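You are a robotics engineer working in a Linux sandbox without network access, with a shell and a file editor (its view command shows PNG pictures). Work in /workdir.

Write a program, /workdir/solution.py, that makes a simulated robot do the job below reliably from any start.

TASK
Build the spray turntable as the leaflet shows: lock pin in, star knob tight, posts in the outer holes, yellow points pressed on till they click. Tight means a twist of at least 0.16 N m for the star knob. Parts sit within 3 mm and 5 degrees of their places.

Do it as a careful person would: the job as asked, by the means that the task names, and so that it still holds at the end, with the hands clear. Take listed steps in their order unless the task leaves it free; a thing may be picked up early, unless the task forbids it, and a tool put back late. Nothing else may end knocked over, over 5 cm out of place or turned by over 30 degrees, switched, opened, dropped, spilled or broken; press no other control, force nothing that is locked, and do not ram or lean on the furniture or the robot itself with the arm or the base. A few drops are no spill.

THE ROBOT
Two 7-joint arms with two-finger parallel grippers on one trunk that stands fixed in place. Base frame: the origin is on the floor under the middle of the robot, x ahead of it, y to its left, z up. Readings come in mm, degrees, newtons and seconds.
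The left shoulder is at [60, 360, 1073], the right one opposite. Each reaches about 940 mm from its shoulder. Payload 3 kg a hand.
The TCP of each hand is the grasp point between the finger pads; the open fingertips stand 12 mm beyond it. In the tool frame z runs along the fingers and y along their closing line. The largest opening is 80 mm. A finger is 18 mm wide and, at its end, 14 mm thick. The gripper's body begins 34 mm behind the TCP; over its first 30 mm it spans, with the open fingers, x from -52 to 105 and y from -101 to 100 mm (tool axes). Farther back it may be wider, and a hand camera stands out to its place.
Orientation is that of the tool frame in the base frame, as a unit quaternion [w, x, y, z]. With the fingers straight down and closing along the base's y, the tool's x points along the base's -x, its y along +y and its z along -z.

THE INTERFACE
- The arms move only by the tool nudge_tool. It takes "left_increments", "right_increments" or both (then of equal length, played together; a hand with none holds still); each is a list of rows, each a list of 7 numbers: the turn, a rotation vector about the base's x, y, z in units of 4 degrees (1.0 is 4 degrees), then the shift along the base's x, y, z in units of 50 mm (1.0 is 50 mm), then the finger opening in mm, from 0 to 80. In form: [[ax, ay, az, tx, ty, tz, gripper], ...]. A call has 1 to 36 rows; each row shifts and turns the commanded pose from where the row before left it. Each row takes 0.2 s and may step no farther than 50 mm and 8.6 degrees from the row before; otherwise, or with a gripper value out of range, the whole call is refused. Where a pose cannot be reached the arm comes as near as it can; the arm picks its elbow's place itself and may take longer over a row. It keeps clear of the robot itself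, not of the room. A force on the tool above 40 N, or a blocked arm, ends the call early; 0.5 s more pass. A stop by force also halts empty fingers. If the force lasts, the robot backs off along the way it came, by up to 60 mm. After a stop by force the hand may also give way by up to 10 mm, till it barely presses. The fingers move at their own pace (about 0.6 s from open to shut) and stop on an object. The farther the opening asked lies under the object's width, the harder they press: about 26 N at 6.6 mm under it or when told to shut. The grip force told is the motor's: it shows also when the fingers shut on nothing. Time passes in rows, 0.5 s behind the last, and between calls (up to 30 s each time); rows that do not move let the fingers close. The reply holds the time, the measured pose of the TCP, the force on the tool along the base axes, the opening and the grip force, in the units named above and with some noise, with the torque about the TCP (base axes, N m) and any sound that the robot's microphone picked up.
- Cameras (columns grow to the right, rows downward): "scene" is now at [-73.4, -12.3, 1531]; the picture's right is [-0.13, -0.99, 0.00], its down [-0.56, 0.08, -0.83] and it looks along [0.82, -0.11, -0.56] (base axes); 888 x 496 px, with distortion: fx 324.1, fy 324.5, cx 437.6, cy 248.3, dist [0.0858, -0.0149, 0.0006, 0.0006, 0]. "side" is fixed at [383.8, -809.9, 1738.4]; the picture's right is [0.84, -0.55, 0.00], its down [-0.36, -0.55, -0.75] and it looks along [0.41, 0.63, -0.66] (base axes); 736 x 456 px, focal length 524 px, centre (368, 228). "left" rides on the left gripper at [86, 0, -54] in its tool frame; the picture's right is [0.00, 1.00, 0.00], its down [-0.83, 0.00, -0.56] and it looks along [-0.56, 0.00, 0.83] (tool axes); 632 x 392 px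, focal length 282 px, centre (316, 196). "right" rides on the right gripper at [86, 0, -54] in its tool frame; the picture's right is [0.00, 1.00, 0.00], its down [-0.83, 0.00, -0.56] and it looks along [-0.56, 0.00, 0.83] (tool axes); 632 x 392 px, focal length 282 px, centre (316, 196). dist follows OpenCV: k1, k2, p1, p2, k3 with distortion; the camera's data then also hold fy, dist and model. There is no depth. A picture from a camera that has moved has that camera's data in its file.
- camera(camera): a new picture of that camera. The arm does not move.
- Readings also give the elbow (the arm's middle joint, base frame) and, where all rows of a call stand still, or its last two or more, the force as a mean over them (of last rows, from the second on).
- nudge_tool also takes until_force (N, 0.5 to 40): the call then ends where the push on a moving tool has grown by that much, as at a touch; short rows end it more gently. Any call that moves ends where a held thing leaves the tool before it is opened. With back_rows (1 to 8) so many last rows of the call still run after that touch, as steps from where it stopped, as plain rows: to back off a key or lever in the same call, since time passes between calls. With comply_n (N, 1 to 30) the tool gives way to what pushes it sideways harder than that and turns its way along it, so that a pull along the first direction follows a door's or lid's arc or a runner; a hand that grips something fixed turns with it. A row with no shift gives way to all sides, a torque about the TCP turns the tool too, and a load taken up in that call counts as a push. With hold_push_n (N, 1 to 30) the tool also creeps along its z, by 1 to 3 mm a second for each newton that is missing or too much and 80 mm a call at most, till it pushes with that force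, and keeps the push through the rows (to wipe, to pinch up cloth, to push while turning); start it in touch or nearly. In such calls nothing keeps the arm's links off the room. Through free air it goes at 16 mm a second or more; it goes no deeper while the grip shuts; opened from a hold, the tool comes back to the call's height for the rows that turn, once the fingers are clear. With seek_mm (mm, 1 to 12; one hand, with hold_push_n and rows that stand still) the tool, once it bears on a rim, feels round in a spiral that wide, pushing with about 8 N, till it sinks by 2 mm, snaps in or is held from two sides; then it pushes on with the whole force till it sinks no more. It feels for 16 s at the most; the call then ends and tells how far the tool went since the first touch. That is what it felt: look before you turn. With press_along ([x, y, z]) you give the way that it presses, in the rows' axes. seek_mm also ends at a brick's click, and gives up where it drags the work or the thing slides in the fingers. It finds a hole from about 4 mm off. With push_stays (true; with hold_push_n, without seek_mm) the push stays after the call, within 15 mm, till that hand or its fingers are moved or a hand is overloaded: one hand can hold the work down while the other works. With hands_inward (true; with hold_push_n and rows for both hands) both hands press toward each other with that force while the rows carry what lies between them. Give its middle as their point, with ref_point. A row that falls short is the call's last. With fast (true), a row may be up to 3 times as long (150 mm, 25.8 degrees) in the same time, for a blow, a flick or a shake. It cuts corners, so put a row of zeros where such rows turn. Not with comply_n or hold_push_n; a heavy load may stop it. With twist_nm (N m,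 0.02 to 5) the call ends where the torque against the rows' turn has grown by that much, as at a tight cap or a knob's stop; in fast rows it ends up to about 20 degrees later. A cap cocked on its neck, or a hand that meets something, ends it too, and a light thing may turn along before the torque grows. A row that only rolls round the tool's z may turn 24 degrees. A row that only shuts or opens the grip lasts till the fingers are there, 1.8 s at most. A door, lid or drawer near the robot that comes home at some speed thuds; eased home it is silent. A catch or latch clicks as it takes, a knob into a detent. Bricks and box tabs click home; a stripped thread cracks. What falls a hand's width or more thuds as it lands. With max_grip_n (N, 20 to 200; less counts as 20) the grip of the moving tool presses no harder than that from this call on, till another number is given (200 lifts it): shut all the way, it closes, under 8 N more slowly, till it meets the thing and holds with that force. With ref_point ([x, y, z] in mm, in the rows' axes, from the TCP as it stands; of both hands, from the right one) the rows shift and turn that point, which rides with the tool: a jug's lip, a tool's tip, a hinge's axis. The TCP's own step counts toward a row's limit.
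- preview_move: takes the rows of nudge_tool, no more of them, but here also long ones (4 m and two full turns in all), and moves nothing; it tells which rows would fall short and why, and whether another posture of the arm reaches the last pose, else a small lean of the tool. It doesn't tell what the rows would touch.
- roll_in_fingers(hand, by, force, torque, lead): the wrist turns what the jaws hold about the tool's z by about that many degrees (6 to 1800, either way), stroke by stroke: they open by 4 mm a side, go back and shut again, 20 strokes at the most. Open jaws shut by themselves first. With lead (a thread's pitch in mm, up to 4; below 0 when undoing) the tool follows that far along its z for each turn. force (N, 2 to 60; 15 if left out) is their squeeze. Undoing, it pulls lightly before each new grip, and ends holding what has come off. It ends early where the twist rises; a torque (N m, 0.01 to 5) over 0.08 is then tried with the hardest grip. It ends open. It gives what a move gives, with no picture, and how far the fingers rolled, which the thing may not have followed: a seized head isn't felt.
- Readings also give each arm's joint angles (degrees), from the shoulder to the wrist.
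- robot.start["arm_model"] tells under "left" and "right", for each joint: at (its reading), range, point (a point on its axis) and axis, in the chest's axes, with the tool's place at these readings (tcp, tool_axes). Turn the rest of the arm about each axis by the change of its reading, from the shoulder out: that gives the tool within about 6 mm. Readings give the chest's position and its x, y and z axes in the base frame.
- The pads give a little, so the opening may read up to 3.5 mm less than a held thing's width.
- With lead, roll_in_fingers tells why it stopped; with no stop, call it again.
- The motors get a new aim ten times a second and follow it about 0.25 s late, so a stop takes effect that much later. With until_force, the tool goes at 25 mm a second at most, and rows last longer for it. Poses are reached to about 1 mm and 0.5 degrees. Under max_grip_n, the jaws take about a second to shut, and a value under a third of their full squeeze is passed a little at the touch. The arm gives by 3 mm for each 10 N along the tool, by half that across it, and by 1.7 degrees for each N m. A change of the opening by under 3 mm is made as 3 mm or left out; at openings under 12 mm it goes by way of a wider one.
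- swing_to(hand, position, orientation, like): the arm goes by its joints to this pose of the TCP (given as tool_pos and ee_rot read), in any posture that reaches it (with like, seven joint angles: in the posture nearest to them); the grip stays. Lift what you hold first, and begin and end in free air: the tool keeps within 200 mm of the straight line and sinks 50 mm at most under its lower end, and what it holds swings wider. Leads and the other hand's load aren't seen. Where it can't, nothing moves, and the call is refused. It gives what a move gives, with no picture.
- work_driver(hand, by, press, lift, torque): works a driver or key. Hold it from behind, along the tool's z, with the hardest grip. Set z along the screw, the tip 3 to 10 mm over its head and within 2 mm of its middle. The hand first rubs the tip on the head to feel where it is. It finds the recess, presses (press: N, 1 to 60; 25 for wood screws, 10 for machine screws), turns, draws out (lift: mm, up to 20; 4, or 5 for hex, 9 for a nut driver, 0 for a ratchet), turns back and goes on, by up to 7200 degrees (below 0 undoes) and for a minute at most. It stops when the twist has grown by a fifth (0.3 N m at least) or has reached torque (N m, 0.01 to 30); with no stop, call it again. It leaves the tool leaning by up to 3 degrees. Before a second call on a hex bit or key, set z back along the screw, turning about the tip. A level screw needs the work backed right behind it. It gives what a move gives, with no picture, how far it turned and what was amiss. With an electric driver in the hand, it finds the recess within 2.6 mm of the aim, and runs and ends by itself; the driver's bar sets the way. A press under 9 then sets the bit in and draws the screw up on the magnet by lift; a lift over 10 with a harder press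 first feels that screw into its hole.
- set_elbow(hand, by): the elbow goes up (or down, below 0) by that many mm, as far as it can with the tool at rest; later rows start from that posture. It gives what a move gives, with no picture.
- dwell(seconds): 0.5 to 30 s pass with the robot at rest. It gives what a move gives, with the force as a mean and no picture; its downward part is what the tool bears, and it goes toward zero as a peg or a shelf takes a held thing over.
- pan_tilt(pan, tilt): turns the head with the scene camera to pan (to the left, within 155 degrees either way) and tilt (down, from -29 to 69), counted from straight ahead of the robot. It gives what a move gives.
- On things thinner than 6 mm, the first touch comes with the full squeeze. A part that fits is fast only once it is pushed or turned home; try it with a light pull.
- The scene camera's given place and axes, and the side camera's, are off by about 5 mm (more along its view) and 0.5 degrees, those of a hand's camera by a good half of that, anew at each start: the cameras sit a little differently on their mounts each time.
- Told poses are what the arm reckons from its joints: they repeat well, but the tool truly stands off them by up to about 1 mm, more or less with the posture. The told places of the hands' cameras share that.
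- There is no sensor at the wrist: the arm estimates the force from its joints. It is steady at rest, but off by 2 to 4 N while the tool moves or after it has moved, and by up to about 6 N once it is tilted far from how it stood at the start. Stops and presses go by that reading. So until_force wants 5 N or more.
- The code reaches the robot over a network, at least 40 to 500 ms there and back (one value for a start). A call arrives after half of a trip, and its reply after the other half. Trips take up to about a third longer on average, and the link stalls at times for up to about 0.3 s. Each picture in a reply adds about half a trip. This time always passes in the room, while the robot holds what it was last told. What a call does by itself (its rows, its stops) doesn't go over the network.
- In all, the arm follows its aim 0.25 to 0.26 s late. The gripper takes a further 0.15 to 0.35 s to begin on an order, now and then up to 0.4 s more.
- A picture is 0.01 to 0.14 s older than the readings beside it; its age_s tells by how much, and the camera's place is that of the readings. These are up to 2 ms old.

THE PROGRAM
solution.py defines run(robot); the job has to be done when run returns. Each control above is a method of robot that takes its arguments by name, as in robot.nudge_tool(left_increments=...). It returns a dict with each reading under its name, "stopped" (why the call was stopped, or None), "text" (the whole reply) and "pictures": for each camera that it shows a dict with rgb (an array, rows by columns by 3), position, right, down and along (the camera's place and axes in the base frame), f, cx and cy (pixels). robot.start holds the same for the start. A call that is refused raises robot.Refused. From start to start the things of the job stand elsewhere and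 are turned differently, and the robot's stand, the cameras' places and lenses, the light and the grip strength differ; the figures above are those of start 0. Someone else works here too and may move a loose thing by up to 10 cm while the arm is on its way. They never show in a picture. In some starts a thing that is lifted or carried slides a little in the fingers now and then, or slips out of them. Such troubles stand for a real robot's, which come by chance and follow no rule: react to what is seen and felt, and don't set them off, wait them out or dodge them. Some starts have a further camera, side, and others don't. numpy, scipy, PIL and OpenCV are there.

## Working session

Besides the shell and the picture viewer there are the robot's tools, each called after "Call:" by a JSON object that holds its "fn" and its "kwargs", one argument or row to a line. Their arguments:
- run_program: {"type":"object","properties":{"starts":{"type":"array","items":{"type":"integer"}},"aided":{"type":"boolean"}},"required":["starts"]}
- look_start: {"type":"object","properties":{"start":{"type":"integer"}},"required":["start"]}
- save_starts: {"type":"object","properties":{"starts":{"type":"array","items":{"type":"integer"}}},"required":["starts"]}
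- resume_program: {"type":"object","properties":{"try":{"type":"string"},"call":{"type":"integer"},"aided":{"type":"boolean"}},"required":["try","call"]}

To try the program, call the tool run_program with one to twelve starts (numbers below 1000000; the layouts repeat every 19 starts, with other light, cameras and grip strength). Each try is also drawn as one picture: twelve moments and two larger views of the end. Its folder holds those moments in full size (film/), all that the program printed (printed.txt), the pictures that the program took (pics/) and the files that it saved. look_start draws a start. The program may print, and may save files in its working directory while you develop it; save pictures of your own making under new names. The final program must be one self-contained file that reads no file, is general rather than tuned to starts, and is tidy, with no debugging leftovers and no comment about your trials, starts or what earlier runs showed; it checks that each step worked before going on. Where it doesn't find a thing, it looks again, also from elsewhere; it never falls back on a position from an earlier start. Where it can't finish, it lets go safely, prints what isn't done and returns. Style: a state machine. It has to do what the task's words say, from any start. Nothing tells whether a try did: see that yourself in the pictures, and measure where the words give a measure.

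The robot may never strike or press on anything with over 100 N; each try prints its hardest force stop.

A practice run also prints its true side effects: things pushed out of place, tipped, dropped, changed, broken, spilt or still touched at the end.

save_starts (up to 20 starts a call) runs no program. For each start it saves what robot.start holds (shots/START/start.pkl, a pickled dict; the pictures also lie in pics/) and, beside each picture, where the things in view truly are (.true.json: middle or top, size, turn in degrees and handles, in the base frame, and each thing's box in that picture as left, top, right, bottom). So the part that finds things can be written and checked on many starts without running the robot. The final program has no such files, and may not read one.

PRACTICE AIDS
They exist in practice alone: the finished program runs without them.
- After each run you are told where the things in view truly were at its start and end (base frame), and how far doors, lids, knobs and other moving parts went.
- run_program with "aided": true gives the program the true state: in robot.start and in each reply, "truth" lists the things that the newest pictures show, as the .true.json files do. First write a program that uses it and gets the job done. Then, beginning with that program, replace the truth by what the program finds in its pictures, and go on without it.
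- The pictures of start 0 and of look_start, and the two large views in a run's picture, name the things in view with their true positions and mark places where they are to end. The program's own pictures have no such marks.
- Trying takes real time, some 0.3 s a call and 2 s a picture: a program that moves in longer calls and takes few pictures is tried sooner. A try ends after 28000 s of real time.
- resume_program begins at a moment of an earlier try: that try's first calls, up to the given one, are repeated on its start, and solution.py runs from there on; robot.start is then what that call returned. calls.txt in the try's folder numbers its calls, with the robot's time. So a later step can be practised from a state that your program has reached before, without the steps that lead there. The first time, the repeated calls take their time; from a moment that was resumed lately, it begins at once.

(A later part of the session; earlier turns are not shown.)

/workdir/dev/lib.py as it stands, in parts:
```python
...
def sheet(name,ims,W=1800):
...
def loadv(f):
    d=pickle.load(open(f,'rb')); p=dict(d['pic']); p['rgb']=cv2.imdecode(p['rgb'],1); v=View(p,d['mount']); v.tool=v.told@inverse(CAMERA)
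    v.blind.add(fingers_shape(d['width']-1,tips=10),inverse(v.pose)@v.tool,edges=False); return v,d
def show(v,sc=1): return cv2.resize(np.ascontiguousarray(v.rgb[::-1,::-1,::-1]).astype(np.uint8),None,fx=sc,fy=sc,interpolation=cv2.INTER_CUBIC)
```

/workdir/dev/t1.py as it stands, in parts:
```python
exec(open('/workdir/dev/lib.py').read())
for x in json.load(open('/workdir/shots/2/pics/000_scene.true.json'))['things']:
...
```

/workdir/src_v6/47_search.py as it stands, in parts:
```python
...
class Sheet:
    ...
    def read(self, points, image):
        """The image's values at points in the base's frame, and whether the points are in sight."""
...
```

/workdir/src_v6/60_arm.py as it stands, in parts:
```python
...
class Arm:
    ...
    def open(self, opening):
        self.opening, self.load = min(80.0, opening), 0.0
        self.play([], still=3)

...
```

View /workdir/pics/a.png

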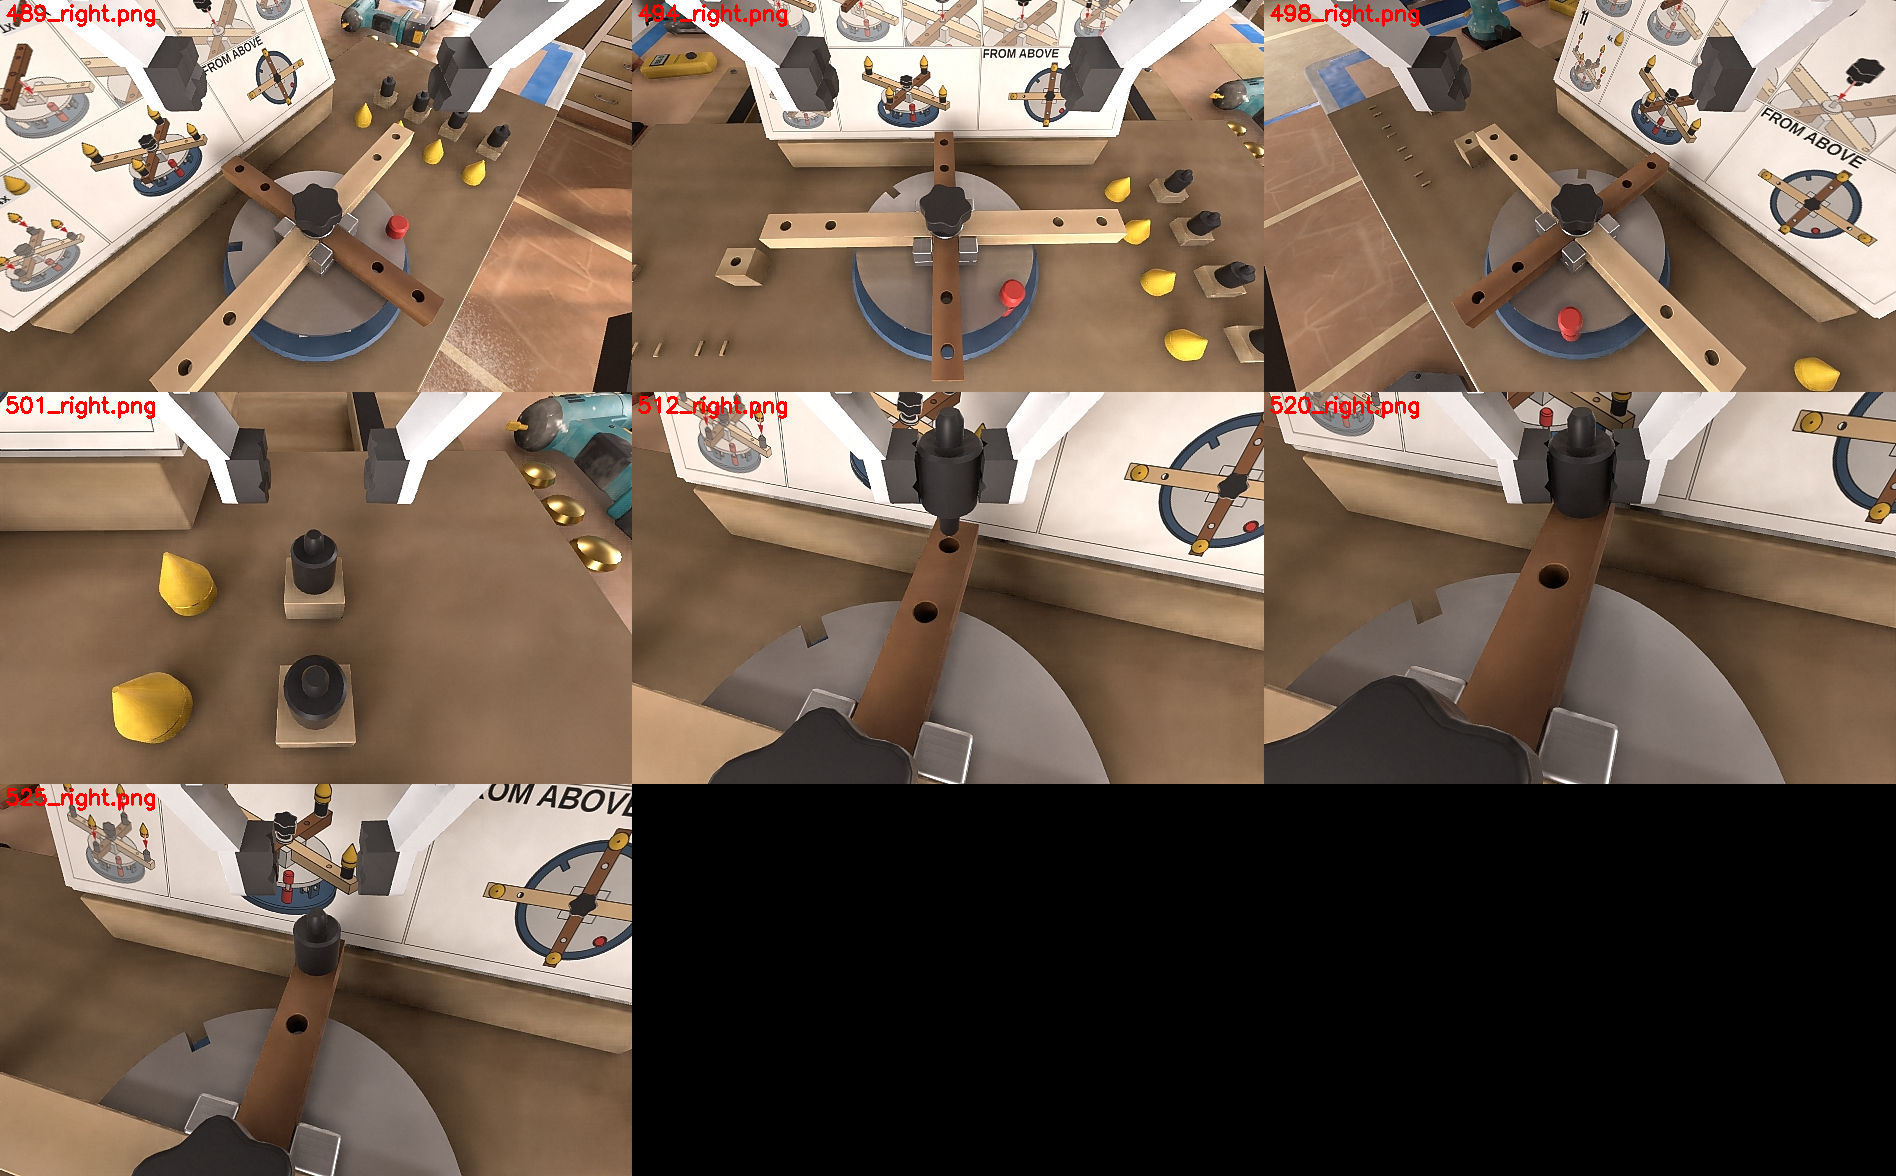

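```bash
cd /workdir; ls runs/024_start67/ | grep '^v' | tr '\n' ' ' | cut -c1-1500; python3 - <<'E'
exec(open('/workdir/dev/lib.py').read())
fs=sorted(glob.glob('/workdir/runs/024_start67/v*.pkl'))
fs=[f for f in fs if 484<=int(f.split('/v')[-1][:-4])<=526]
ims=[]
for f in fs:
    v,d=loadv(f); im=show(v); cv2.putText(im,f.split('/')[-1],(5,20),0,0.7,(0,0,255),2); ims.append(im)
sheet('a',ims,W=1900)
E
```

```text
v006.pkl v010.pkl v014.pkl v018.pkl v024.pkl v028.pkl v032.pkl v036.pkl v040.pkl v044.pkl v048.pkl v054.pkl v058.pkl v062.pkl v065.pkl v075.pkl v081.pkl v085.pkl v088.pkl v098.pkl v105.pkl v109.pkl v112.pkl v124.pkl v127.pkl v131.pkl v136.pkl v145.pkl v149.pkl v153.pkl v156.pkl v170.pkl v174.pkl v178.pkl v181.pkl v193.pkl v199.pkl v203.pkl v206.pkl v209.pkl v220.pkl v225.pkl v230.pkl v235.pkl v245.pkl v247.pkl v254.pkl v258.pkl v261.pkl v273.pkl v278.pkl v282.pkl v285.pkl v294.pkl v301.pkl v305.pkl v310.pkl v322.pkl v325.pkl v329.pkl v334.pkl v343.pkl v347.pkl v433.pkl v437.pkl v441.pkl v445.pkl v448.pkl v459.pkl v467.pkl v471.pkl v474.pkl v485.pkl v489.pkl v493.pkl v496.pkl v505.pkl v508.pkl v512.pkl v517.pkl v521.pkl v525.pkl v528.pkl v541.pkl v545.pkl v549.pkl v553.pkl v557.pkl v561.pkl v565.pkl v569.pkl v573.pkl v577.pkl v581.pkl v585.pkl v591.pkl v595.pkl v599.pkl v603.pkl v607.pkl v613.pkl v617.pkl v621.pkl v625.pkl v629.pkl v633.pkl v637.pkl v641.pkl v645.pkl v649.pkl v653.pkl v657.pkl v661.pkl v665.pkl v669.pkl v673.pkl v677.pkl v683.pkl v687.pkl v691.pkl v695.pkl v699.pkl v705.pkl v709.pkl v713.pkl v717.pkl v721.pkl v725.pkl v729.pkl v733.pkl v737.pkl v741.pkl v745.pkl v751.pkl v755.pkl v759.pkl v763.pkl v767.pkl v771.pkl v778.pkl v782.pkl v786.pkl v790.pkl v794.pkl v800.pkl v804.pkl v808.pkl v812.pkl v816.pkl v820.pkl v824.pkl v828.pkl v832.pkl v836.pkl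 v840.pkl v844.pkl v848.pkl v852.pkl 
```

View /workdir/pics/a.png

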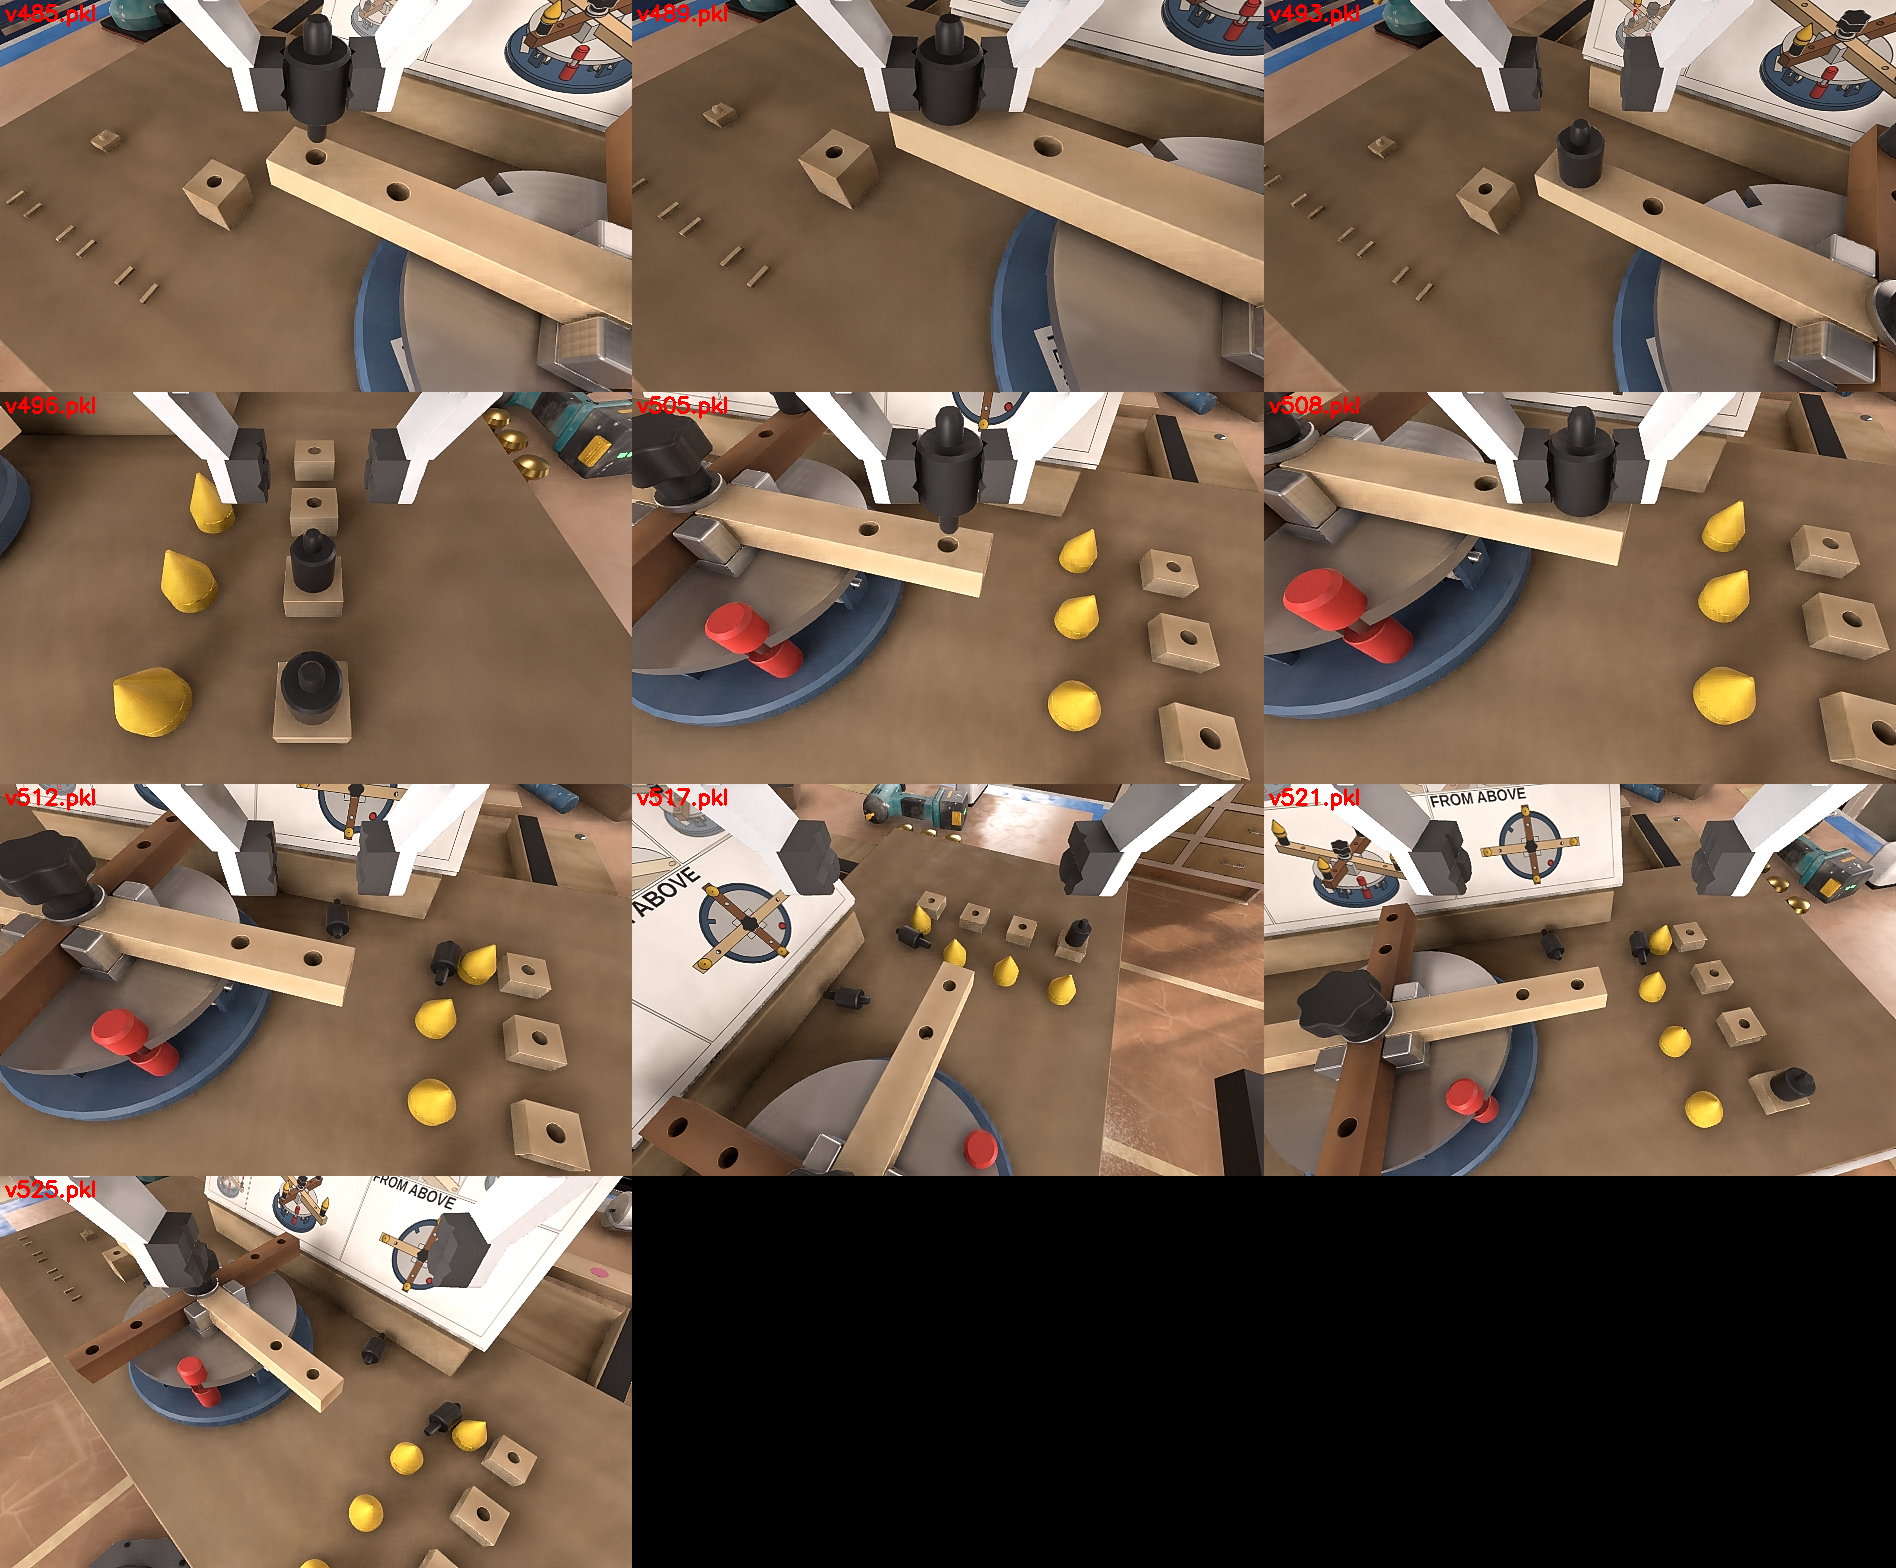

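```bash
cd /workdir; grep -n "post 3" runs/024_start67/log.txt | head -3; awk '/post 3 in its outer hole: right cost 0.0/{f=1} f{print; n++} n>22{exit}' runs/024_start67/log.txt | cut -c1-260; ls runs/024_start67 | grep -v '^[vsu][0-9]'; tail -30 runs/024_start67/printed.txt | cut -c1-200; cat dev/tail.py
```

```text
359:[493 t885 c0.2] choose == post 3 in its outer hole: right cost 0.0 grip [ 0.  0. 29.] yaw -0 lean 0 -> yaw 15 lean 0 mounting True
392:[525 t928 c0.2] choose == post 3 in its outer hole: right cost 0.5 grip [ 0.  0. 29.] yaw -0 lean 0 -> yaw 15 lean 0 mounting True
411:done: post 3 in its outer hole
[493 t885 c0.2] choose == post 3 in its outer hole: right cost 0.0 grip [ 0.  0. 29.] yaw -0 lean 0 -> yaw 15 lean 0 mounting True
      pic 496
      approach q0.77 d [-0.27  0.18 -0.  ] r [ 0. -0.  0.]
[496 t892 c0.2] approach 
[501 t900 c0.0] grasp w 20.1 gf 35 q [ -2.  -0.  -3. 129.   0.  51.  -6.]
[504 t904 c0.1] carry 
      pic 505
      sight_held q0.62 d [0.62 0.25 0.29] r [ 0.17 -0.44 -0.  ]
      sight_held q0.65 d [ 1.03  0.43 -0.11] r [ 0.25 -0.22  0.  ]
      sight_host q0.72 d [ 0.63 -0.18 -0.01] r [0.   0.   0.12]
[506 t906 c0.2] align inhand [-0.25  0.05 -0.4  -0.05 -0.47 -0.  ] seat [ 0.63 -0.18 -0.01]
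      pic 508
      sight_held q0.67 d [ 0.39  0.08 -0.08] r [ 0.09 -0.35  0.  ]
      sight_held q0.60 d [ 1.83  0.43 -0.67] r [ 0.21 -1.13  0.  ]
[508 t909 c0.1] insert inhand [-0.27  0.02 -0.44 -0.05 -0.83 -0.  ] seat [ 0.63 -0.18 -0.01] at [ 0.36  0.1  -0.23] q [  5.   1.   4. 116.  -0.  62.  -6.]
      #509 [] ['heard: thud, thud'] [606.5, -268.0, 1070.4] [0.0, 0.2, 0.7]
[511 t913 c0.0] release 
      pic 512
      sight_host q0.76 d [ 0.34 -0.15 -0.02] r [ 0.    0.   -0.33]
      verify q0.15 d [ 0.16 -0.28  2.53] r [1.64 1.2  0.01]
verify: the post is not seen to be home
[513 t916 c0.0] recover 
      pic 517
calls.txt
film
film.png
log.txt
pics
printed.txt
solution.py
carry: the part has left the fingers
the knob holds against 1.31 N m
verify: the post is not seen to be home
no grasp suits the post as it lies
no grasp suits the post as it lies
no grasp suits the post as it lies
no grasp suits the post as it lies
no grasp suits the post as it lies
no grasp suits the post as it lies
no grasp suits the post as it lies
no grasp suits the post as it lies
no grasp suits the post as it lies
no grasp suits the post as it lies
no grasp suits the post as it lies
no grasp suits the post as it lies
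no grasp suits the post as it lies
no grasp suits the post as it lies
giving up: post 4 in its outer hole did not work in 14 tries
not done: post 4 in its outer hole; point 1 clicked on; point 2 clicke


# ======== development harness ========
import pickle, time as _time, os as _os
np.set_printoptions(precision=2, suppress=True, linewidth=200)
import builtins as _b
_LOG = open('log.txt', 'w')
def print(*a, **k):
    _b.print(*a, file=_LOG, flush=True)
    if a and isinstance(a[0], str) and not a[0].startswith((' ', '[', 'done')): _b.print(str(a[0])[:70])
_open = Arm.open
def _op(self, o):
    t = self.reading('wrist_torque')[2]; _open(self, o)
    if getattr(self.robot, 'state', '') == 'tighten': print('  stroke to w%.1f z%.1f twist %.1f,%.1f' % (self.width, self.tool[2, 3], *(self.tool - self.robot.job.seat)[:2, 3]))
Arm.open = _op
DEBUG = []
_examine = Search.examine
def _ex(self, kind, spot, free):
    f = _examine(self, kind, spot, free); DEBUG.append((kind.name, spot, f)); return f
Search.examine = _ex
_KNOWN = ('time', 'left_', 'right_', 'chest', 'head pan', 'left joints', 'right joints', 'truth')
MOST_PICS = 300
Job.MOST_TROUBLES = 16
class _Spy:
    def __init__(s, robot): s.r = robot; s.start = robot.start; s.Refused = robot.Refused; s.n = 0; s.truth = robot.start.get('truth'); s.job = None; s.t = 0; s.pics = 0
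    def __getattr__(s, name):
        f = getattr(s.r, name)
        def call(**kw):
            rep = f(**kw); s.n += 1
            s.t = rep.get('time', s.t)
            if rep.get('truth'): s.truth = rep['truth']
            if name == 'camera':
                p = dict(rep['pictures'][kw['camera']]); p['rgb'] = cv2.imencode('.png', p['rgb'])[1]
                j = s.job; a = j.arm
                pickle.dump({'pic': p, 'truth': rep.get('truth'), 'mount': a and a.mount, 'width': a and a.width, 'held': j.held, 'kind': j.part and j.part.kind.name, 'state': s.state, 'step': j.step and j.step.name,
                             'parts': [(q.kind.name, q.pose) for q in j.parts], 'part': j.parts.index(j.part) if j.part in j.parts else None}, open('v%03d.pkl' % s.n, 'wb'))
                print('      pic', s.n); s.pics += 1
                if s.pics == MOST_PICS: raise GiveUp('dev: too many pictures')
            elif name != 'preview_move':
                extra = [l for l in rep['text'].split('\n') if l and not l.startswith(_KNOWN) and not l.startswith('stops so far')]
                for h in ('left', 'right'):
                    q = np.array(rep.get(h + '_joint angles', [0] * 7))
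                    if (h + '_increments' in kw or kw.get('hand') == h) and (np.abs(q[[0, 2, 4]]).max() > 140 or name == 'swing_to'): print('      JOINTS #%d' % s.n, name, h, q.round())
                if extra:
                    h = 'left' if 'left_increments' in kw or kw.get('hand') == 'left' else 'right'
                    print('      #%d' % s.n, [k for k in kw if 'incr' not in k], [e[:170] for e in extra], rep[h + '_tool_pos'], rep[h + '_contact_force'])
            return rep
        return call
_NAMES = {'roller': 'nylon roller', 'bushing': 'bronze bushing', 'platter': 'platter', 'lock pin': 'lock pin', 'long arm': 'long arm', 'short arm': 'short arm', 'washer': 'thick washer', 'star knob': 'star knob', 'post': 'riser post', 'point': 'cone point'}
def _err(spy, kind, pose):
    if not spy.truth: return ''
    c = carry(pose, kind.middle); T = [t for t in spy.truth if t['name'] == _NAMES.get(kind.name)]
    if not T: return 'err ?'
    t = min(T, key=lambda t: np.linalg.norm(c - t['centre']))
    return 'err %s tilt %s' % (c - t['centre'], t.get('tilt'))
def _vec(T): return np.r_[T[:3, 3], np.degrees(Rotation.from_matrix(T[:3, :3]).as_rotvec())]
def _wrap_state(name):
    f = getattr(Job, name)
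    def g(self, *a, **k):
        spy = self.robot; spy.state = name; t0 = _time.process_time()
        if name in ('choose', 'survey'): _dump(self, name)
        old = list(self.parts)
        r = f(self, *a, **k)
        msg = ''
        if name == 'survey':
            msg = '\n' + '\n'.join('    %s %s lean %.0f %s' % (p.kind.name, carry(inverse(self.base.pose) @ p.pose, p.kind.middle), lean_of(p.pose), _err(spy, p.kind, p.pose)) for p in self.parts if p.host is None and p not in old)
            msg += '\n  SEARCH ' + '; '.join('%s %.2f' % (n, f.score) for n, _, f in DEBUG) + ' missing ' + str([k.name for k in KINDS if self.missing(k)]); DEBUG.clear()
            msg += '\n    base %s yaw %.2f ' % (self.base.pose[:3, 3], yaw_of(self.base.pose)) + ' '.join('%s %s' % (a.name, _vec(a.mount)) for a in self.arms if a.mount is not None)
        if name == 'follow_base': msg = 'moved %s yaw %.1f' % ((self.base.pose - self.bench)[:3, 3], yaw_of(self.base.pose) - yaw_of(self.bench))
        if name == 'choose' and self.part is not None and r == self.approach:
            m = self.move; d = lambda T: 'yaw %.0f lean %.0f' % (yaw_and_lean(T)[0], np.linalg.norm(yaw_and_lean(T)[1]))
            msg = '== %s: %s cost %.1f grip %s %s -> %s mounting %s' % (self.step.name, m.arm.name, m.cost, m.grip.pose[:3, 3], d(m.source @ m.grip.pose), d(m.goal @ m.grip.pose), bool(m.step))
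        if name == 'approach': msg = _err(spy, self.part.kind, self.part.pose)
        if name == 'grasp': msg = 'w %.1f gf %.0f q %s' % (self.arm.width, self.arm.reading('gripper_force'), self.arm.reading('joint angles').round())
        if name in ('align', 'insert') and self.held is not None:
            msg = 'inhand %s seat %s' % (_vec(self.held @ self.move.grip.pose), self.seat[:3, 3] - self.step.place[:3, 3])
            if name == 'insert': msg += ' at %s q %s' % ((self.arm.tool @ self.held)[:3, 3] - self.goal[:3, 3], self.arm.reading('joint angles').round())
        print('[%d t%.0f c%.1f] %s %s' % (spy.n, spy.t, _time.process_time() - t0, name, msg))
        return r
    g.__name__ = name
    setattr(Job, name, g)
for _n in STATES: _wrap_state(_n)
_refine = refine
def refine(views, shape, pose, spread, *a, **k):
    r = _refine(views, shape, pose, spread, *a, **k)
    import sys
    who = sys._getframe(1).f_code.co_name
    if who in ('sight_host', 'sight_held', 'approach', 'verify', 'in_place', 'pushed_base'):
        D = r[0] @ inverse(pose); print('      %s q%.2f d %s r %s' % (who, r[1], r[0][:3, 3] - pose[:3, 3], _vec(D)[3:]))
    return r
def _dump(j, name):
    idx = lambda p: None if p is None else j.parts.index(p)
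    pickle.dump({'parts': [(p.kind.name, p.local, idx(p.host)) for p in j.parts], 'steps': [idx(s.part) for s in j.steps], 'stands': [(next((k.name for k in KINDS if k.stand is s), None), p) for s, p in j.stands], 'flags': [(s.begun, s.threaded) for s in j.steps],
                 'arms': [(a.mount, 0) for a in j.arms], 'arm': j.arm and j.arms.index(j.arm), 'surveys': j.surveys, 'bench': j.bench, 'state': name, 'spot': j.spot, 'step': j.step and j.steps.index(j.step), 'secured': [s.secured for s in j.steps]}, open('%s%03d.pkl' % ('s' if name == 'choose' else 'u', j.robot.n), 'wb'))
def _load(j, f):
    d = pickle.load(open(f, 'rb')); K = {k.name: k for k in KINDS + (BASE,)}
    j.parts = [Part(K[n], l) for n, l, _ in d['parts']]
    for p, (_, _, h) in zip(j.parts, d['parts']): p.host = None if h is None else j.parts[h]
    j.base = j.parts[0]; j.bench = d.get('bench', j.base.pose); j.steps = leaflet_steps(j.base)
    for s, i in zip(j.steps, d['steps']): s.part = None if i is None else j.parts[i]
    j.stands = [(K[n].stand if n else CHOCKS, p) for n, p in d['stands']]
    for a, (m, fee) in zip(j.arms, d['arms']): a.mount = m
    j.workers = [a for a in j.arms if a.mount is not None]
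    for s, f in zip(j.steps, d.get('flags', ())): s.begun, s.threaded = f
    j.arm = None if d['arm'] is None else j.arms[d['arm']]; j.surveys = d['surveys']; j.spot = d.get('spot'); j.step = None if d.get('step') is None else j.steps[d['step']]
    for s, c in zip(j.steps, d.get('secured', ())): s.secured = c
    if j.step: j.step.begun = True
    return d.get('state', 'choose')
def run(robot):
    spy = _Spy(robot)
    if RESUME and 'arm_model' not in robot.start:
        robot.start['arm_model'] = pickle.load(open('/workdir/shots/0/start.pkl', 'rb'))['arm_model']
    job = Job(spy); spy.job = job
    if RESUME:
        job.find_base = getattr(job, _load(job, RESUME)); spy.n = int(_os.path.basename(RESUME)[1:-4])
    import io, contextlib
    job.run()
```

```bash
cd /workdir; cat src/35_hand.py; cat src/30_kit.py; cat dev/t8.py; cat dev/t9.py
```

```text
# ----------------------------------------------------------------------------
# The hand, in the tool's frame
# ----------------------------------------------------------------------------

CAMERA = shift(86, 0, -54.5) @ turn(y=-34.25) @ turn(z=90)
SIDEWAYS = np.array([[0.0, 0, 1, 0], [1, 0, 0, 0], [0, 1, 0, 0], [0, 0, 0, 1]])


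def fingers_shape(opening, tips=8.85):
    """The fingers, with the edges that the hand's camera sees of them."""
    shape = Shape()
    for side in (SAME, turn(z=180)):
        at = side @ shift(y=opening / 2) @ SIDEWAYS
        shape.prism([(0, -6.3), (15.5, -6.3), (14.2, tips), (0, tips)], (-9, 9), at)
        shape.prism([(13, -18), (25, -20), (15.5, -6.3), (8, -6.3)], (-9, 9), at)
        shape.prism([(10, -34), (26, -34), (25, -18), (10, -18)], (-10, 10), at)
    edges = [((9, 1.5, 8.85), (9, 14.2, 8.85)), ((9, 9.2, 8.85), (9, 9.3, -5.3)), ((9, 14.2, 7.8), (9, 14.3, -5.3)),
             ((-8.4, 1.5, -6.3), (-8.4, 8, -6.3)), ((-8.4, 8, -6.3), (9, 8.1, -6.3)),
             ((9, 15.5, -6.3), (9, 24.5, -20)), ((-8.4, 8, -7.3), (-8.4, 12.5, -16))]
    for side, ends in itertools.product((1, -1), edges):
        shape.line(*[(x, side * (opening / 2 + y), z) for x, y, z in ends])
    return shape


def body_shape():
    shape = Shape().prism([(-31, -100), (31, -100), (20, -34), (-20, -34)], (-101, 101), turn(x=90))
    shape.box((-52, -30), (-16, 16), (-82, -44), edges=False).box((77, 109), (-14, 14), (-82, -50), edges=False)
    shape.box((25, 78), (-8, 8), (-100, -65), edges=False)
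    return shape.round([(52, -250), (48, -100)])


@functools.lru_cache(maxsize=None)
def finger_points(opening, margin):
    return fingers_shape(opening, tips=12).skin(margin, 4)


@functools.lru_cache(maxsize=None)
def hand_points(opening, finger_margin, body_margin):
    fingers = finger_points(opening, finger_margin)
    fine, coarse = body_shape().skin(body_margin, 4.5), body_shape().skin(body_margin, 10)
    return np.vstack([fingers, fine[fine[:, 2] > -46], coarse[coarse[:, 2] <= -46]]).astype(np.float32)
# ----------------------------------------------------------------------------
# The kit. The base's frame lies on the board under the spindle, with the red
# socket at 225 degrees; the parts' frames have z along their holes or axles.
# ----------------------------------------------------------------------------

DOWN = turn(y=180)
SAME = np.eye(4)
SOCKET = turn(z=225) @ shift(73)
BASE_RADIUS, BASE_TOP = 95.0, 16.0
THREAD_PITCH, THREAD_START, KNOB_HOME = 1.25, 94.0, 86.0


def base_shape():
    shape = Shape().round([(95, 4), (95, 14.2), (94.4, BASE_TOP)], rings=(2,))
    side = [(11, 16), (11, 40.7), (5.2, 40.7), (3.3, 38), (3.3, 29.5)]
    cheek = side + [(-y, z) for y, z in side[::-1]]
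    for angle, xs in itertools.product(range(0, 360, 90), ((50.5, 55.5), (68.5, 73.5))):
        at = turn(z=angle)
        for x in xs:
            shape.loop([(x, y, z) for y, z in cheek], at)
        for y, z in cheek:
            shape.line((xs[0], y, z), (xs[1], y, z), at)
        shape.box(xs, (-11, 11), (16, 29.5), at, False)
        shape.box(xs, (4, 11), (16, 40.7), at, False).box(xs, (-11, -4), (16, 40.7), at, False)
    shape.round([(6, 16), (6, 80)], rings=(0,)).round([(4, 80), (4, 96), (3.2, 97.4)], rings=(2,))
    shape.round([(9, 16), (9, 40.3)], rings=(0, 1), at=SOCKET).ring(4.2, 40.5, SOCKET)
    return shape.loop([(60.7, -23.2, 16.2), (75, -23.2, 16.2), (75, 23.2, 16.2), (60.7, 23.2, 16.2)], turn(z=135))


def platter_shape():
    shape = Shape().round([(80, 0), (80, 8)], rings=(0, 1)).box((-26, 26), (-26, 26), (8, 18)).ring(11.4, 18)
    for x, y in itertools.product(((13, 26), (-26, -13)), ((10.5, 26), (-26, -10.5))):
        shape.box(x, y, (18, 35.7))
    for at in (turn(z=45), turn(z=225)):
        notch = [(80, -4.4, 8), (67.6, -4.4, 8), (67.6, 4.4, 8), (80, 4.4, 8)]
        for a, b in zip(notch, notch[1:]):
            shape.line(a, b, at)
    return shape


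def bar_shape(length, width, holes, notch, web):
    """An arm of the cross; between its halves only the web (from z, to z) is left."""
    shape, half = Shape(), width / 2
    for at in (SAME, turn(z=180)):
        shape.box((notch, length / 2), (-half, half), (0, 18), at, False)
        cut = [(0, web[0]), (notch, web[0]), (notch, 0)] if web[0] else [(0, 0)]
        top = [(notch, 18), (notch, web[1]), (0, web[1])] if web[1] < 18 else [(0, 18)]
        side = cut + [(length / 2, 0), (length / 2, 18)] + top
        for y, (a, b) in itertools.product((-half, half), zip(side, side[1:])):
            shape.line((a[0], y, a[1]), (b[0], y, b[1]), at)
        for x, z in side[1:-1]:
            shape.line((x, -half, z), (x, half, z), at)
        for x in holes:
            shape.ring(4.2, 18, at @ shift(x)).ring(4.2, 0, at @ shift(x))
    return shape.box((-notch, notch), (-half, half), web, edges=False).ring(6.3, web[1]).ring(6.3, web[0])


def knob_shape():
    shape = Shape().round([(10, 0), (10.8, 1), (11, 14.5)], rings=(1,))
    rim = [toward(a) * (18 + 1.7 * math.cos(math.radians(6 * a))) for a in range(0, 360, 6)]
    for z in (14.5, 26.55):
        shape.loop([p + UP * z for p in rim])
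    for angle in (0, 60, 120):
        lobes = [(19.5, -2), (19.5, 2), (14, 7.7), (-14, 7.7), (-19.5, 2), (-19.5, -2), (-14, -7.7), (14, -7.7)]
        shape.prism(lobes, (14.5, 26.55), turn(z=angle))
    return shape


def block(half, height):
    return Shape().box((-half, half), (-half, half), (0, height))


def turns(step):
    return [turn(z=a) for a in range(0, 360, step)]


def both_ways(spins, middle):
    return spins + [spin @ shift(z=middle) @ turn(y=180) @ shift(z=-middle) for spin in spins]


@dataclass
class Hold:
    """A tool may point down the frame's z, tilted about its y, and close along that y on a line of the part."""
    cost: float
    frame: np.ndarray
    width: float
    line: tuple
    tilts: range = range(-140, 141, 10)


def by_the_sides(width, waist, costs, yaw=0):
    """Holds at several heights, each with its cost, on the waist that reaches from one z to another."""
    return [Hold(cost, shift(z=z) @ turn(z=yaw), width, (waist[0] * UP, waist[1] * UP)) for z, cost in costs.items()]


def by_the_ends(low, high, radius, tilts=range(1)):
    middle = (low + high) / 2
    return [Hold(3, shift(z=middle) @ turn(x=90), high - low, ((0, -radius, middle), (0, radius, middle)), tilts)]


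def along_bar(width):
    return [Hold(x / 20 + z / 6 - 4.4, shift(x, 0, z), width, ((x, 0, 0), (x, 0, 18)), range(-40, 41, 10))
            for x in (42, 55, 70) for z in (14, 17)]


@dataclass(eq=False)
class Kind:
    """A sort of part.

    spins turn the part into itself; doubts hardly change its outline. It can lie at its leans.
    lead is the way from its first touch to its seat; the hand may stop by slack short of that
    seat, or let it go by drop above it; one that catches does so within that slack. It is handed
    out on a stand, raised. Its tail, from the origin on, lacks its colour.
    """
    name: str
    shape: Shape
    colour: str
    width: float
    holds: list
    spins: list
    leans: tuple
    lead: float
    slack: float = 2.5
    drop: float = 0.0
    catches: bool = False
    stand: Shape = None
    raised: float = 0.0
    tail: float = 0.0
    doubts: list = field(default_factory=grid)

    def __post_init__(self):
        poses = [turn(x=lean) for lean in self.leans]
        self.rests = [raised(pose, -carry(pose, self.shape.corners())[:, 2].min()) for pose in poses]
        self.middle = (self.shape.corners().min(0) + self.shape.corners().max(0)) / 2
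        self.size = np.linalg.norm(self.shape.corners() - self.middle, axis=1).max()
        self.is_round = len(self.spins) > 12


def alike(kind, a, b, distance, degrees):
    """Whether two poses of a part differ by no more than this, apart from turns into itself."""
    cosine = max(np.trace(a[:3, :3].T @ b[:3, :3] @ spin[:3, :3]) - 1 for spin in kind.spins) / 2
    near = np.linalg.norm(carry(a, kind.middle) - carry(b, kind.middle)) <= distance
    return near and cosine >= math.cos(math.radians(degrees))


BASE = Kind("base", base_shape(), "blue", 0, [], [SAME], (0,), lead=0)
ROLLER = Kind(
    "roller", Shape().round([(13.2, -6), (14, -5.2), (14, 5.2), (13.2, 6)], rings=(1, 2))
    .round([(2.2, -15), (2.85, -14.4), (2.85, 14.4), (2.2, 15)], rings=(0, 3)),
    "white", 28, [Hold(0, turn(y=90), 28, (-5.2 * UP, 5.2 * UP), range(-80, 81, 10))] + by_the_ends(-15, 15, 2),
    both_ways(turns(10), 0), (90, 39.3), lead=23, slack=3, drop=9)
BUSHING = Kind(
    "bushing", Shape().round([(10.3, 0), (10.8, 0.5), (10.8, 39.5), (10.3, 40)], rings=(1, 2))
    .ring(6.1, 40).ring(6.1, 0),
    "bronze", 22, by_the_sides(22, (0.5, 39.5), {40: 0, 35: 0.3, 28: 1, 20: 1.5}) + by_the_ends(0, 40, 10),
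    both_ways(turns(15), 20), (0, 90), lead=81, drop=25)
PLATTER = Kind(
    "platter", platter_shape(), "steel", 52,
    [hold for yaw in (0, 90) for hold in by_the_sides(52, (8, 35.7), {22: 0, 25: 0.3}, yaw)],
    turns(180), (0,), lead=51, catches=True, doubts=grid(rz=range(0, 180, 6)))
PIN = Kind(
    "lock pin", Shape().round([(2.2, 0), (3.85, 4), (3.85, 29.8)], rings=(0,))
    .round([(8.9, 29.8), (8.9, 44.2), (7.05, 46)], rings=(0, 2)),
    "red", 18, by_the_sides(18, (30, 44.2), {43: 0, 38: 0.3, 33: 1}),
    turns(15), (100, 90, 180), lead=30, stand=block(14, 31), raised=1, tail=30)
LONG_ARM = Kind(
    "long arm", bar_shape(300, 24, (95, 132), 10.5, (0, 9)), "beech", 24, along_bar(24),
    turns(180), (0, 90, 180), lead=33, drop=12, doubts=grid(x=range(-140, 141, 7)))
SHORT_ARM = Kind(
    "short arm", bar_shape(220, 20, (60, 94), 12.5, (9, 18)), "walnut", 20, along_bar(20),
    turns(180), (0, 90, 180), lead=33, drop=12, doubts=grid(x=range(-49, 50, 7)))
WASHER = Kind(
    "washer", Shape().round([(14.5, 0), (14.7, 0.2), (14.7, 3.8), (14.5, 4)], rings=(1, 2)).ring(4.2, 4).ring(4.2, 0),
    "steel", 30, by_the_sides(30, (0.4, 3.6), {7: 0, 9.7: 1.5}),
    both_ways(turns(15), 2), (0,), lead=15, drop=9, stand=block(8, 7), raised=7)
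KNOB = Kind(
    "star knob", knob_shape(), "black", 36,
    by_the_sides(36, (14, 26.8), {23: 0, 20: 0.3, 15: 2}) + by_the_sides(40, (14, 26.8), {20: 6}, 90)
    + [hold for yaw in (0, 30) for hold in by_the_sides(22, (0, 14), {3: 3}, yaw)]
    + by_the_ends(0, 26.8, 9, range(0, 60, 15)),
    turns(60), (0, 62, 90, 180, 105), lead=4, slack=2, doubts=grid(rz=range(0, 60, 15)))
POST = Kind(
    "post", Shape().round([(2.7, 0), (3.9, 2), (3.9, 14)])
    .round([(10, 14.4), (10, 34.4), (8.5, 35.8)], rings=(0, 1))
    .round([(3.9, 35.8), (3.9, 41.5), (2.8, 44)], rings=(2,)),
    "black", 20, by_the_sides(20, (14.2, 34.4), {29: 0, 32: 0.5, 25: 0.3, 21: 0.6}) + by_the_ends(0, 44, 2.5),
    turns(15), (90,), lead=14, slack=1.8, stand=block(14, 15), raised=1)
CONE = Kind(
    "point", Shape().round([(12, 0), (12, 12.8), (0.9, 34)], rings=(0,)),
    "yellow", 24, by_the_sides(24, (0, 12.8), {13: 0, 10: 0.2, 6: 0.6}) + by_the_ends(0, 34, 1),
    turns(15), (0, 90, 117.6), lead=8, slack=3)
CHOCKS = block(14, 1.5)
KINDS = (PLATTER, ROLLER, KNOB, POST, CONE, PIN, BUSHING, WASHER, LONG_ARM, SHORT_ARM)


@dataclass(eq=False)
class Part:
    """A thing on the bench; once it is mounted, its pose is counted from its host."""
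    kind: Kind
    local: np.ndarray
    host: "Part" = None

    @property
    def pose(self):
        return self.local if self.host is None else self.host.pose @ self.local

    @property
    def middle(self):
        return carry(self.pose, self.kind.middle)


@dataclass(eq=False)
class Step:
    """A picture of the leaflet: a part goes to its seat on the part of an earlier step."""
    name: str
    kind: Kind
    host: "Step"
    seat: np.ndarray
    part: Part = None
    tries: int = 0
    begun: bool = False  # a part has been brought over the seat
    threaded: bool = False  # the knob has been felt to follow its thread
    secured: bool = False  # the knob is tight, or the point has clicked

    @property
    def place(self):
        return self.host.part.pose @ self.seat

    @property
    def home(self):
        """Where the part ends up on its host; for the knob that is at the end of the thread."""
        return shift(z=KNOB_HOME) if self.kind is KNOB else self.seat

    @property
    def final(self):
        return self.host.part.pose @ self.home

    def holds(self, pose, height):
        """Whether a part in this pose sits in its seat, by no more than the height above it."""
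        offset = carry(pose, self.kind.middle) - carry(self.final, self.kind.middle)
        spins_freely = self.kind in (KNOB, PLATTER)
        upright = alike(self.kind, pose, self.final, 99, 31 if spins_freely else 9)
        upright = upright and (lean_of(pose) < 8 or not spins_freely)
        return upright and np.linalg.norm(offset[:2]) < 3.5 and -3 < offset[2] < height


def leaflet_steps(base):
    foot = Step("base", BASE, None, SAME, base)
    platter = Step("platter on the bushing", PLATTER, foot, shift(z=46))
    long_arm = Step("long arm in the hub", LONG_ARM, platter, shift(z=18) @ turn(z=90))
    short_arm = Step("short arm in the hub", SHORT_ARM, platter, shift(z=18))
    holes = [(short_arm, 94), (long_arm, 132), (long_arm, -132), (short_arm, -94)]
    posts = [Step(f"post {i + 1} in its outer hole", POST, arm, shift(x, 0, 4)) for i, (arm, x) in enumerate(holes)]
    forks = [turn(z=angle) @ shift(62, 0, 32) @ turn(y=90) for angle in (0, 90, 270, 180)]
    return [
        *(Step(f"roller {i + 1} in its fork", ROLLER, foot, seat) for i, seat in enumerate(forks)),
        Step("bushing on the spindle", BUSHING, foot, shift(z=BASE_TOP)),
        platter,
        Step("lock pin in", PIN, foot, SOCKET @ shift(z=24)),
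        long_arm,
        short_arm,
        Step("washer on the spindle", WASHER, foot, shift(z=82)),
        Step("star knob tight", KNOB, foot, shift(z=THREAD_START)),
        *posts,
        *(Step(f"point {i + 1} clicked on", CONE, post, shift(z=36)) for i, post in enumerate(posts)),
    ]
# t8.py RUN Uindex... : replay surveys offline
exec(open('/workdir/dev/lib.py').read())
_t=open('/workdir/dev/tail.py').read(); exec(_t[_t.index('def _load'):_t.index('def run(robot)')])
class R_: pass
def survey_views(R,n0):
    marks=sorted(int(os.path.basename(f)[1:-4]) for f in glob.glob(R+'[su]*.pkl')); n1=min([m for m in marks if m>n0]+[99999])
    fs=sorted((int(os.path.basename(f)[1:-4]),f) for f in glob.glob(R+'v*.pkl'))
    vs=[loadv(f) for n,f in fs if n0<n<=n1]
    return [(v,d) for v,d in vs if d['mount'] is not None and d['state']=='survey'],n1
def job_at(R,f):
    st=int(R.rstrip('/').split('start')[1]); r=R_(); r.start=pickle.load(open('/workdir/shots/%d/start.pkl'%(st%19),'rb')); j=Job(r); _load(j,f); return j
def report(j,TP,old=()):
    bad=[]
    for p in j.parts:
        if p is j.base or p.host is not None: continue
        if not any(k is p.kind and alike(k,p.pose,q,4.5,12) for k,q in TP): bad.append('%s%s %s lean %.0f'%('' if p in old else 'NEW ',p.kind.name,carry(inverse(j.base.pose),p.middle).round(),lean_of(p.pose)))
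    return 'missing %s wrong %s'%([k.name for k in KINDS if j.missing(k)],bad)
if __name__=='__main__' and 'NORUN' not in globals():
    R='runs/'+sys.argv[1]+'/'; st=int(sys.argv[1].split('start')[1]); TB=true_base(st); TP=true_parts(TB)+[(PLATTER,TB@shift(z=48))]
    first=min(glob.glob(R+'s*.pkl'),key=lambda f:int(os.path.basename(f)[1:-4]))
    verbose=os.environ.get('V')
    for a in sys.argv[2:]:
        fresh=a.endswith('f'); n0=int(a.rstrip('f')); vs,n1=survey_views(R,n0)
        if n0==0: j=job_at(R,first); j.parts=[j.base]; j.stands=[]; j.step=None
        else:
            j=job_at(R,R+'u%03d.pkl'%n0); j.parts=[p for p in j.parts if p is j.base or p.host]
            if fresh: j.stands=[]
            else:
                j.parts+=[Part(k,p) for k,p in true_parts(TB) if k not in (ROLLER,BUSHING,PLATTER)]
                j.stands=[(p.kind.stand,raised(p.pose,-p.kind.raised)) for p in j.parts if p.kind.stand]
        old=list(j.parts); DEBUG.clear(); DEBUG2.clear(); t0=time.time(); j.recognise([v for v,d in vs])
        print(a,len(vs),'views %.0fs'%(time.time()-t0),report(j,TP,old),'dropped',[p.kind.name for p in old if p not in j.parts])
        print('    ',' '.join('%s %.2f'%(n[:5],f.score) for n,_,f in DEBUG))
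        if verbose:
            for e in DEBUG2:
                if e[0] in verbose.split(','): print('       ',*e)
# t9.py START kind[,kind] [n] : plans for parts that lie anyhow
NORUN=1
exec(open('/workdir/dev/t2.py').read())
def state(st,index):
    j=setup(st)
    for s in j.steps[:index]:
        p=j.loose(s.kind)[0]; p.local=s.place; j.mount(s,p,s.final)
    return j
def scatter(j,part,rest,rng):
    room=j.room([part]); kind=part.kind
    while 1:
        x,y=rng.uniform(-130,130),rng.uniform(-330,330)
        pose=j.base.pose@shift(x,y)@turn(z=rng.uniform(0,360))@rest
        if room.lift(raised(pose,1),kind.shape.skin(0,2))[0]<0: return pose
if __name__=='__main__' and len(sys.argv)>2:
  st=int(sys.argv[1]); rng=np.random.default_rng(1); n=int(sys.argv[3]) if len(sys.argv)>3 else 5
  for index in map(int,sys.argv[2].split(',')):
    j=state(st,index); step=j.steps[index]; kind=step.kind; part=j.loose(kind)[0]
    for lean,rest in zip(kind.leans,kind.rests):
        out=[]
        for i in range(n):
            part.local=scatter(j,part,rest,rng); t0=time.time(); m=Planner(j.arms,j.room([part]),kind).to_seat(part.pose,[s for s in j.steps if s.kind is kind and s.part is None],200)
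            p=carry(inverse(j.base.pose),part.middle)
            out.append('(%d,%d):%s %.0fs'%(p[0],p[1],('DRAG' if Planner(j.arms,j.room([part]),kind).drag(part.pose)[0] else 'NONE') if not m.arm else '%s%.0f'%('' if m.step else 'D',m.cost)+'[%.0f>%.0f]'%(180-lean_of(m.source@m.grip.pose),180-lean_of(m.goal@m.grip.pose)),time.time()-t0))
        print(st,step.name,'lean',lean,' '.join(out),flush=True)
```

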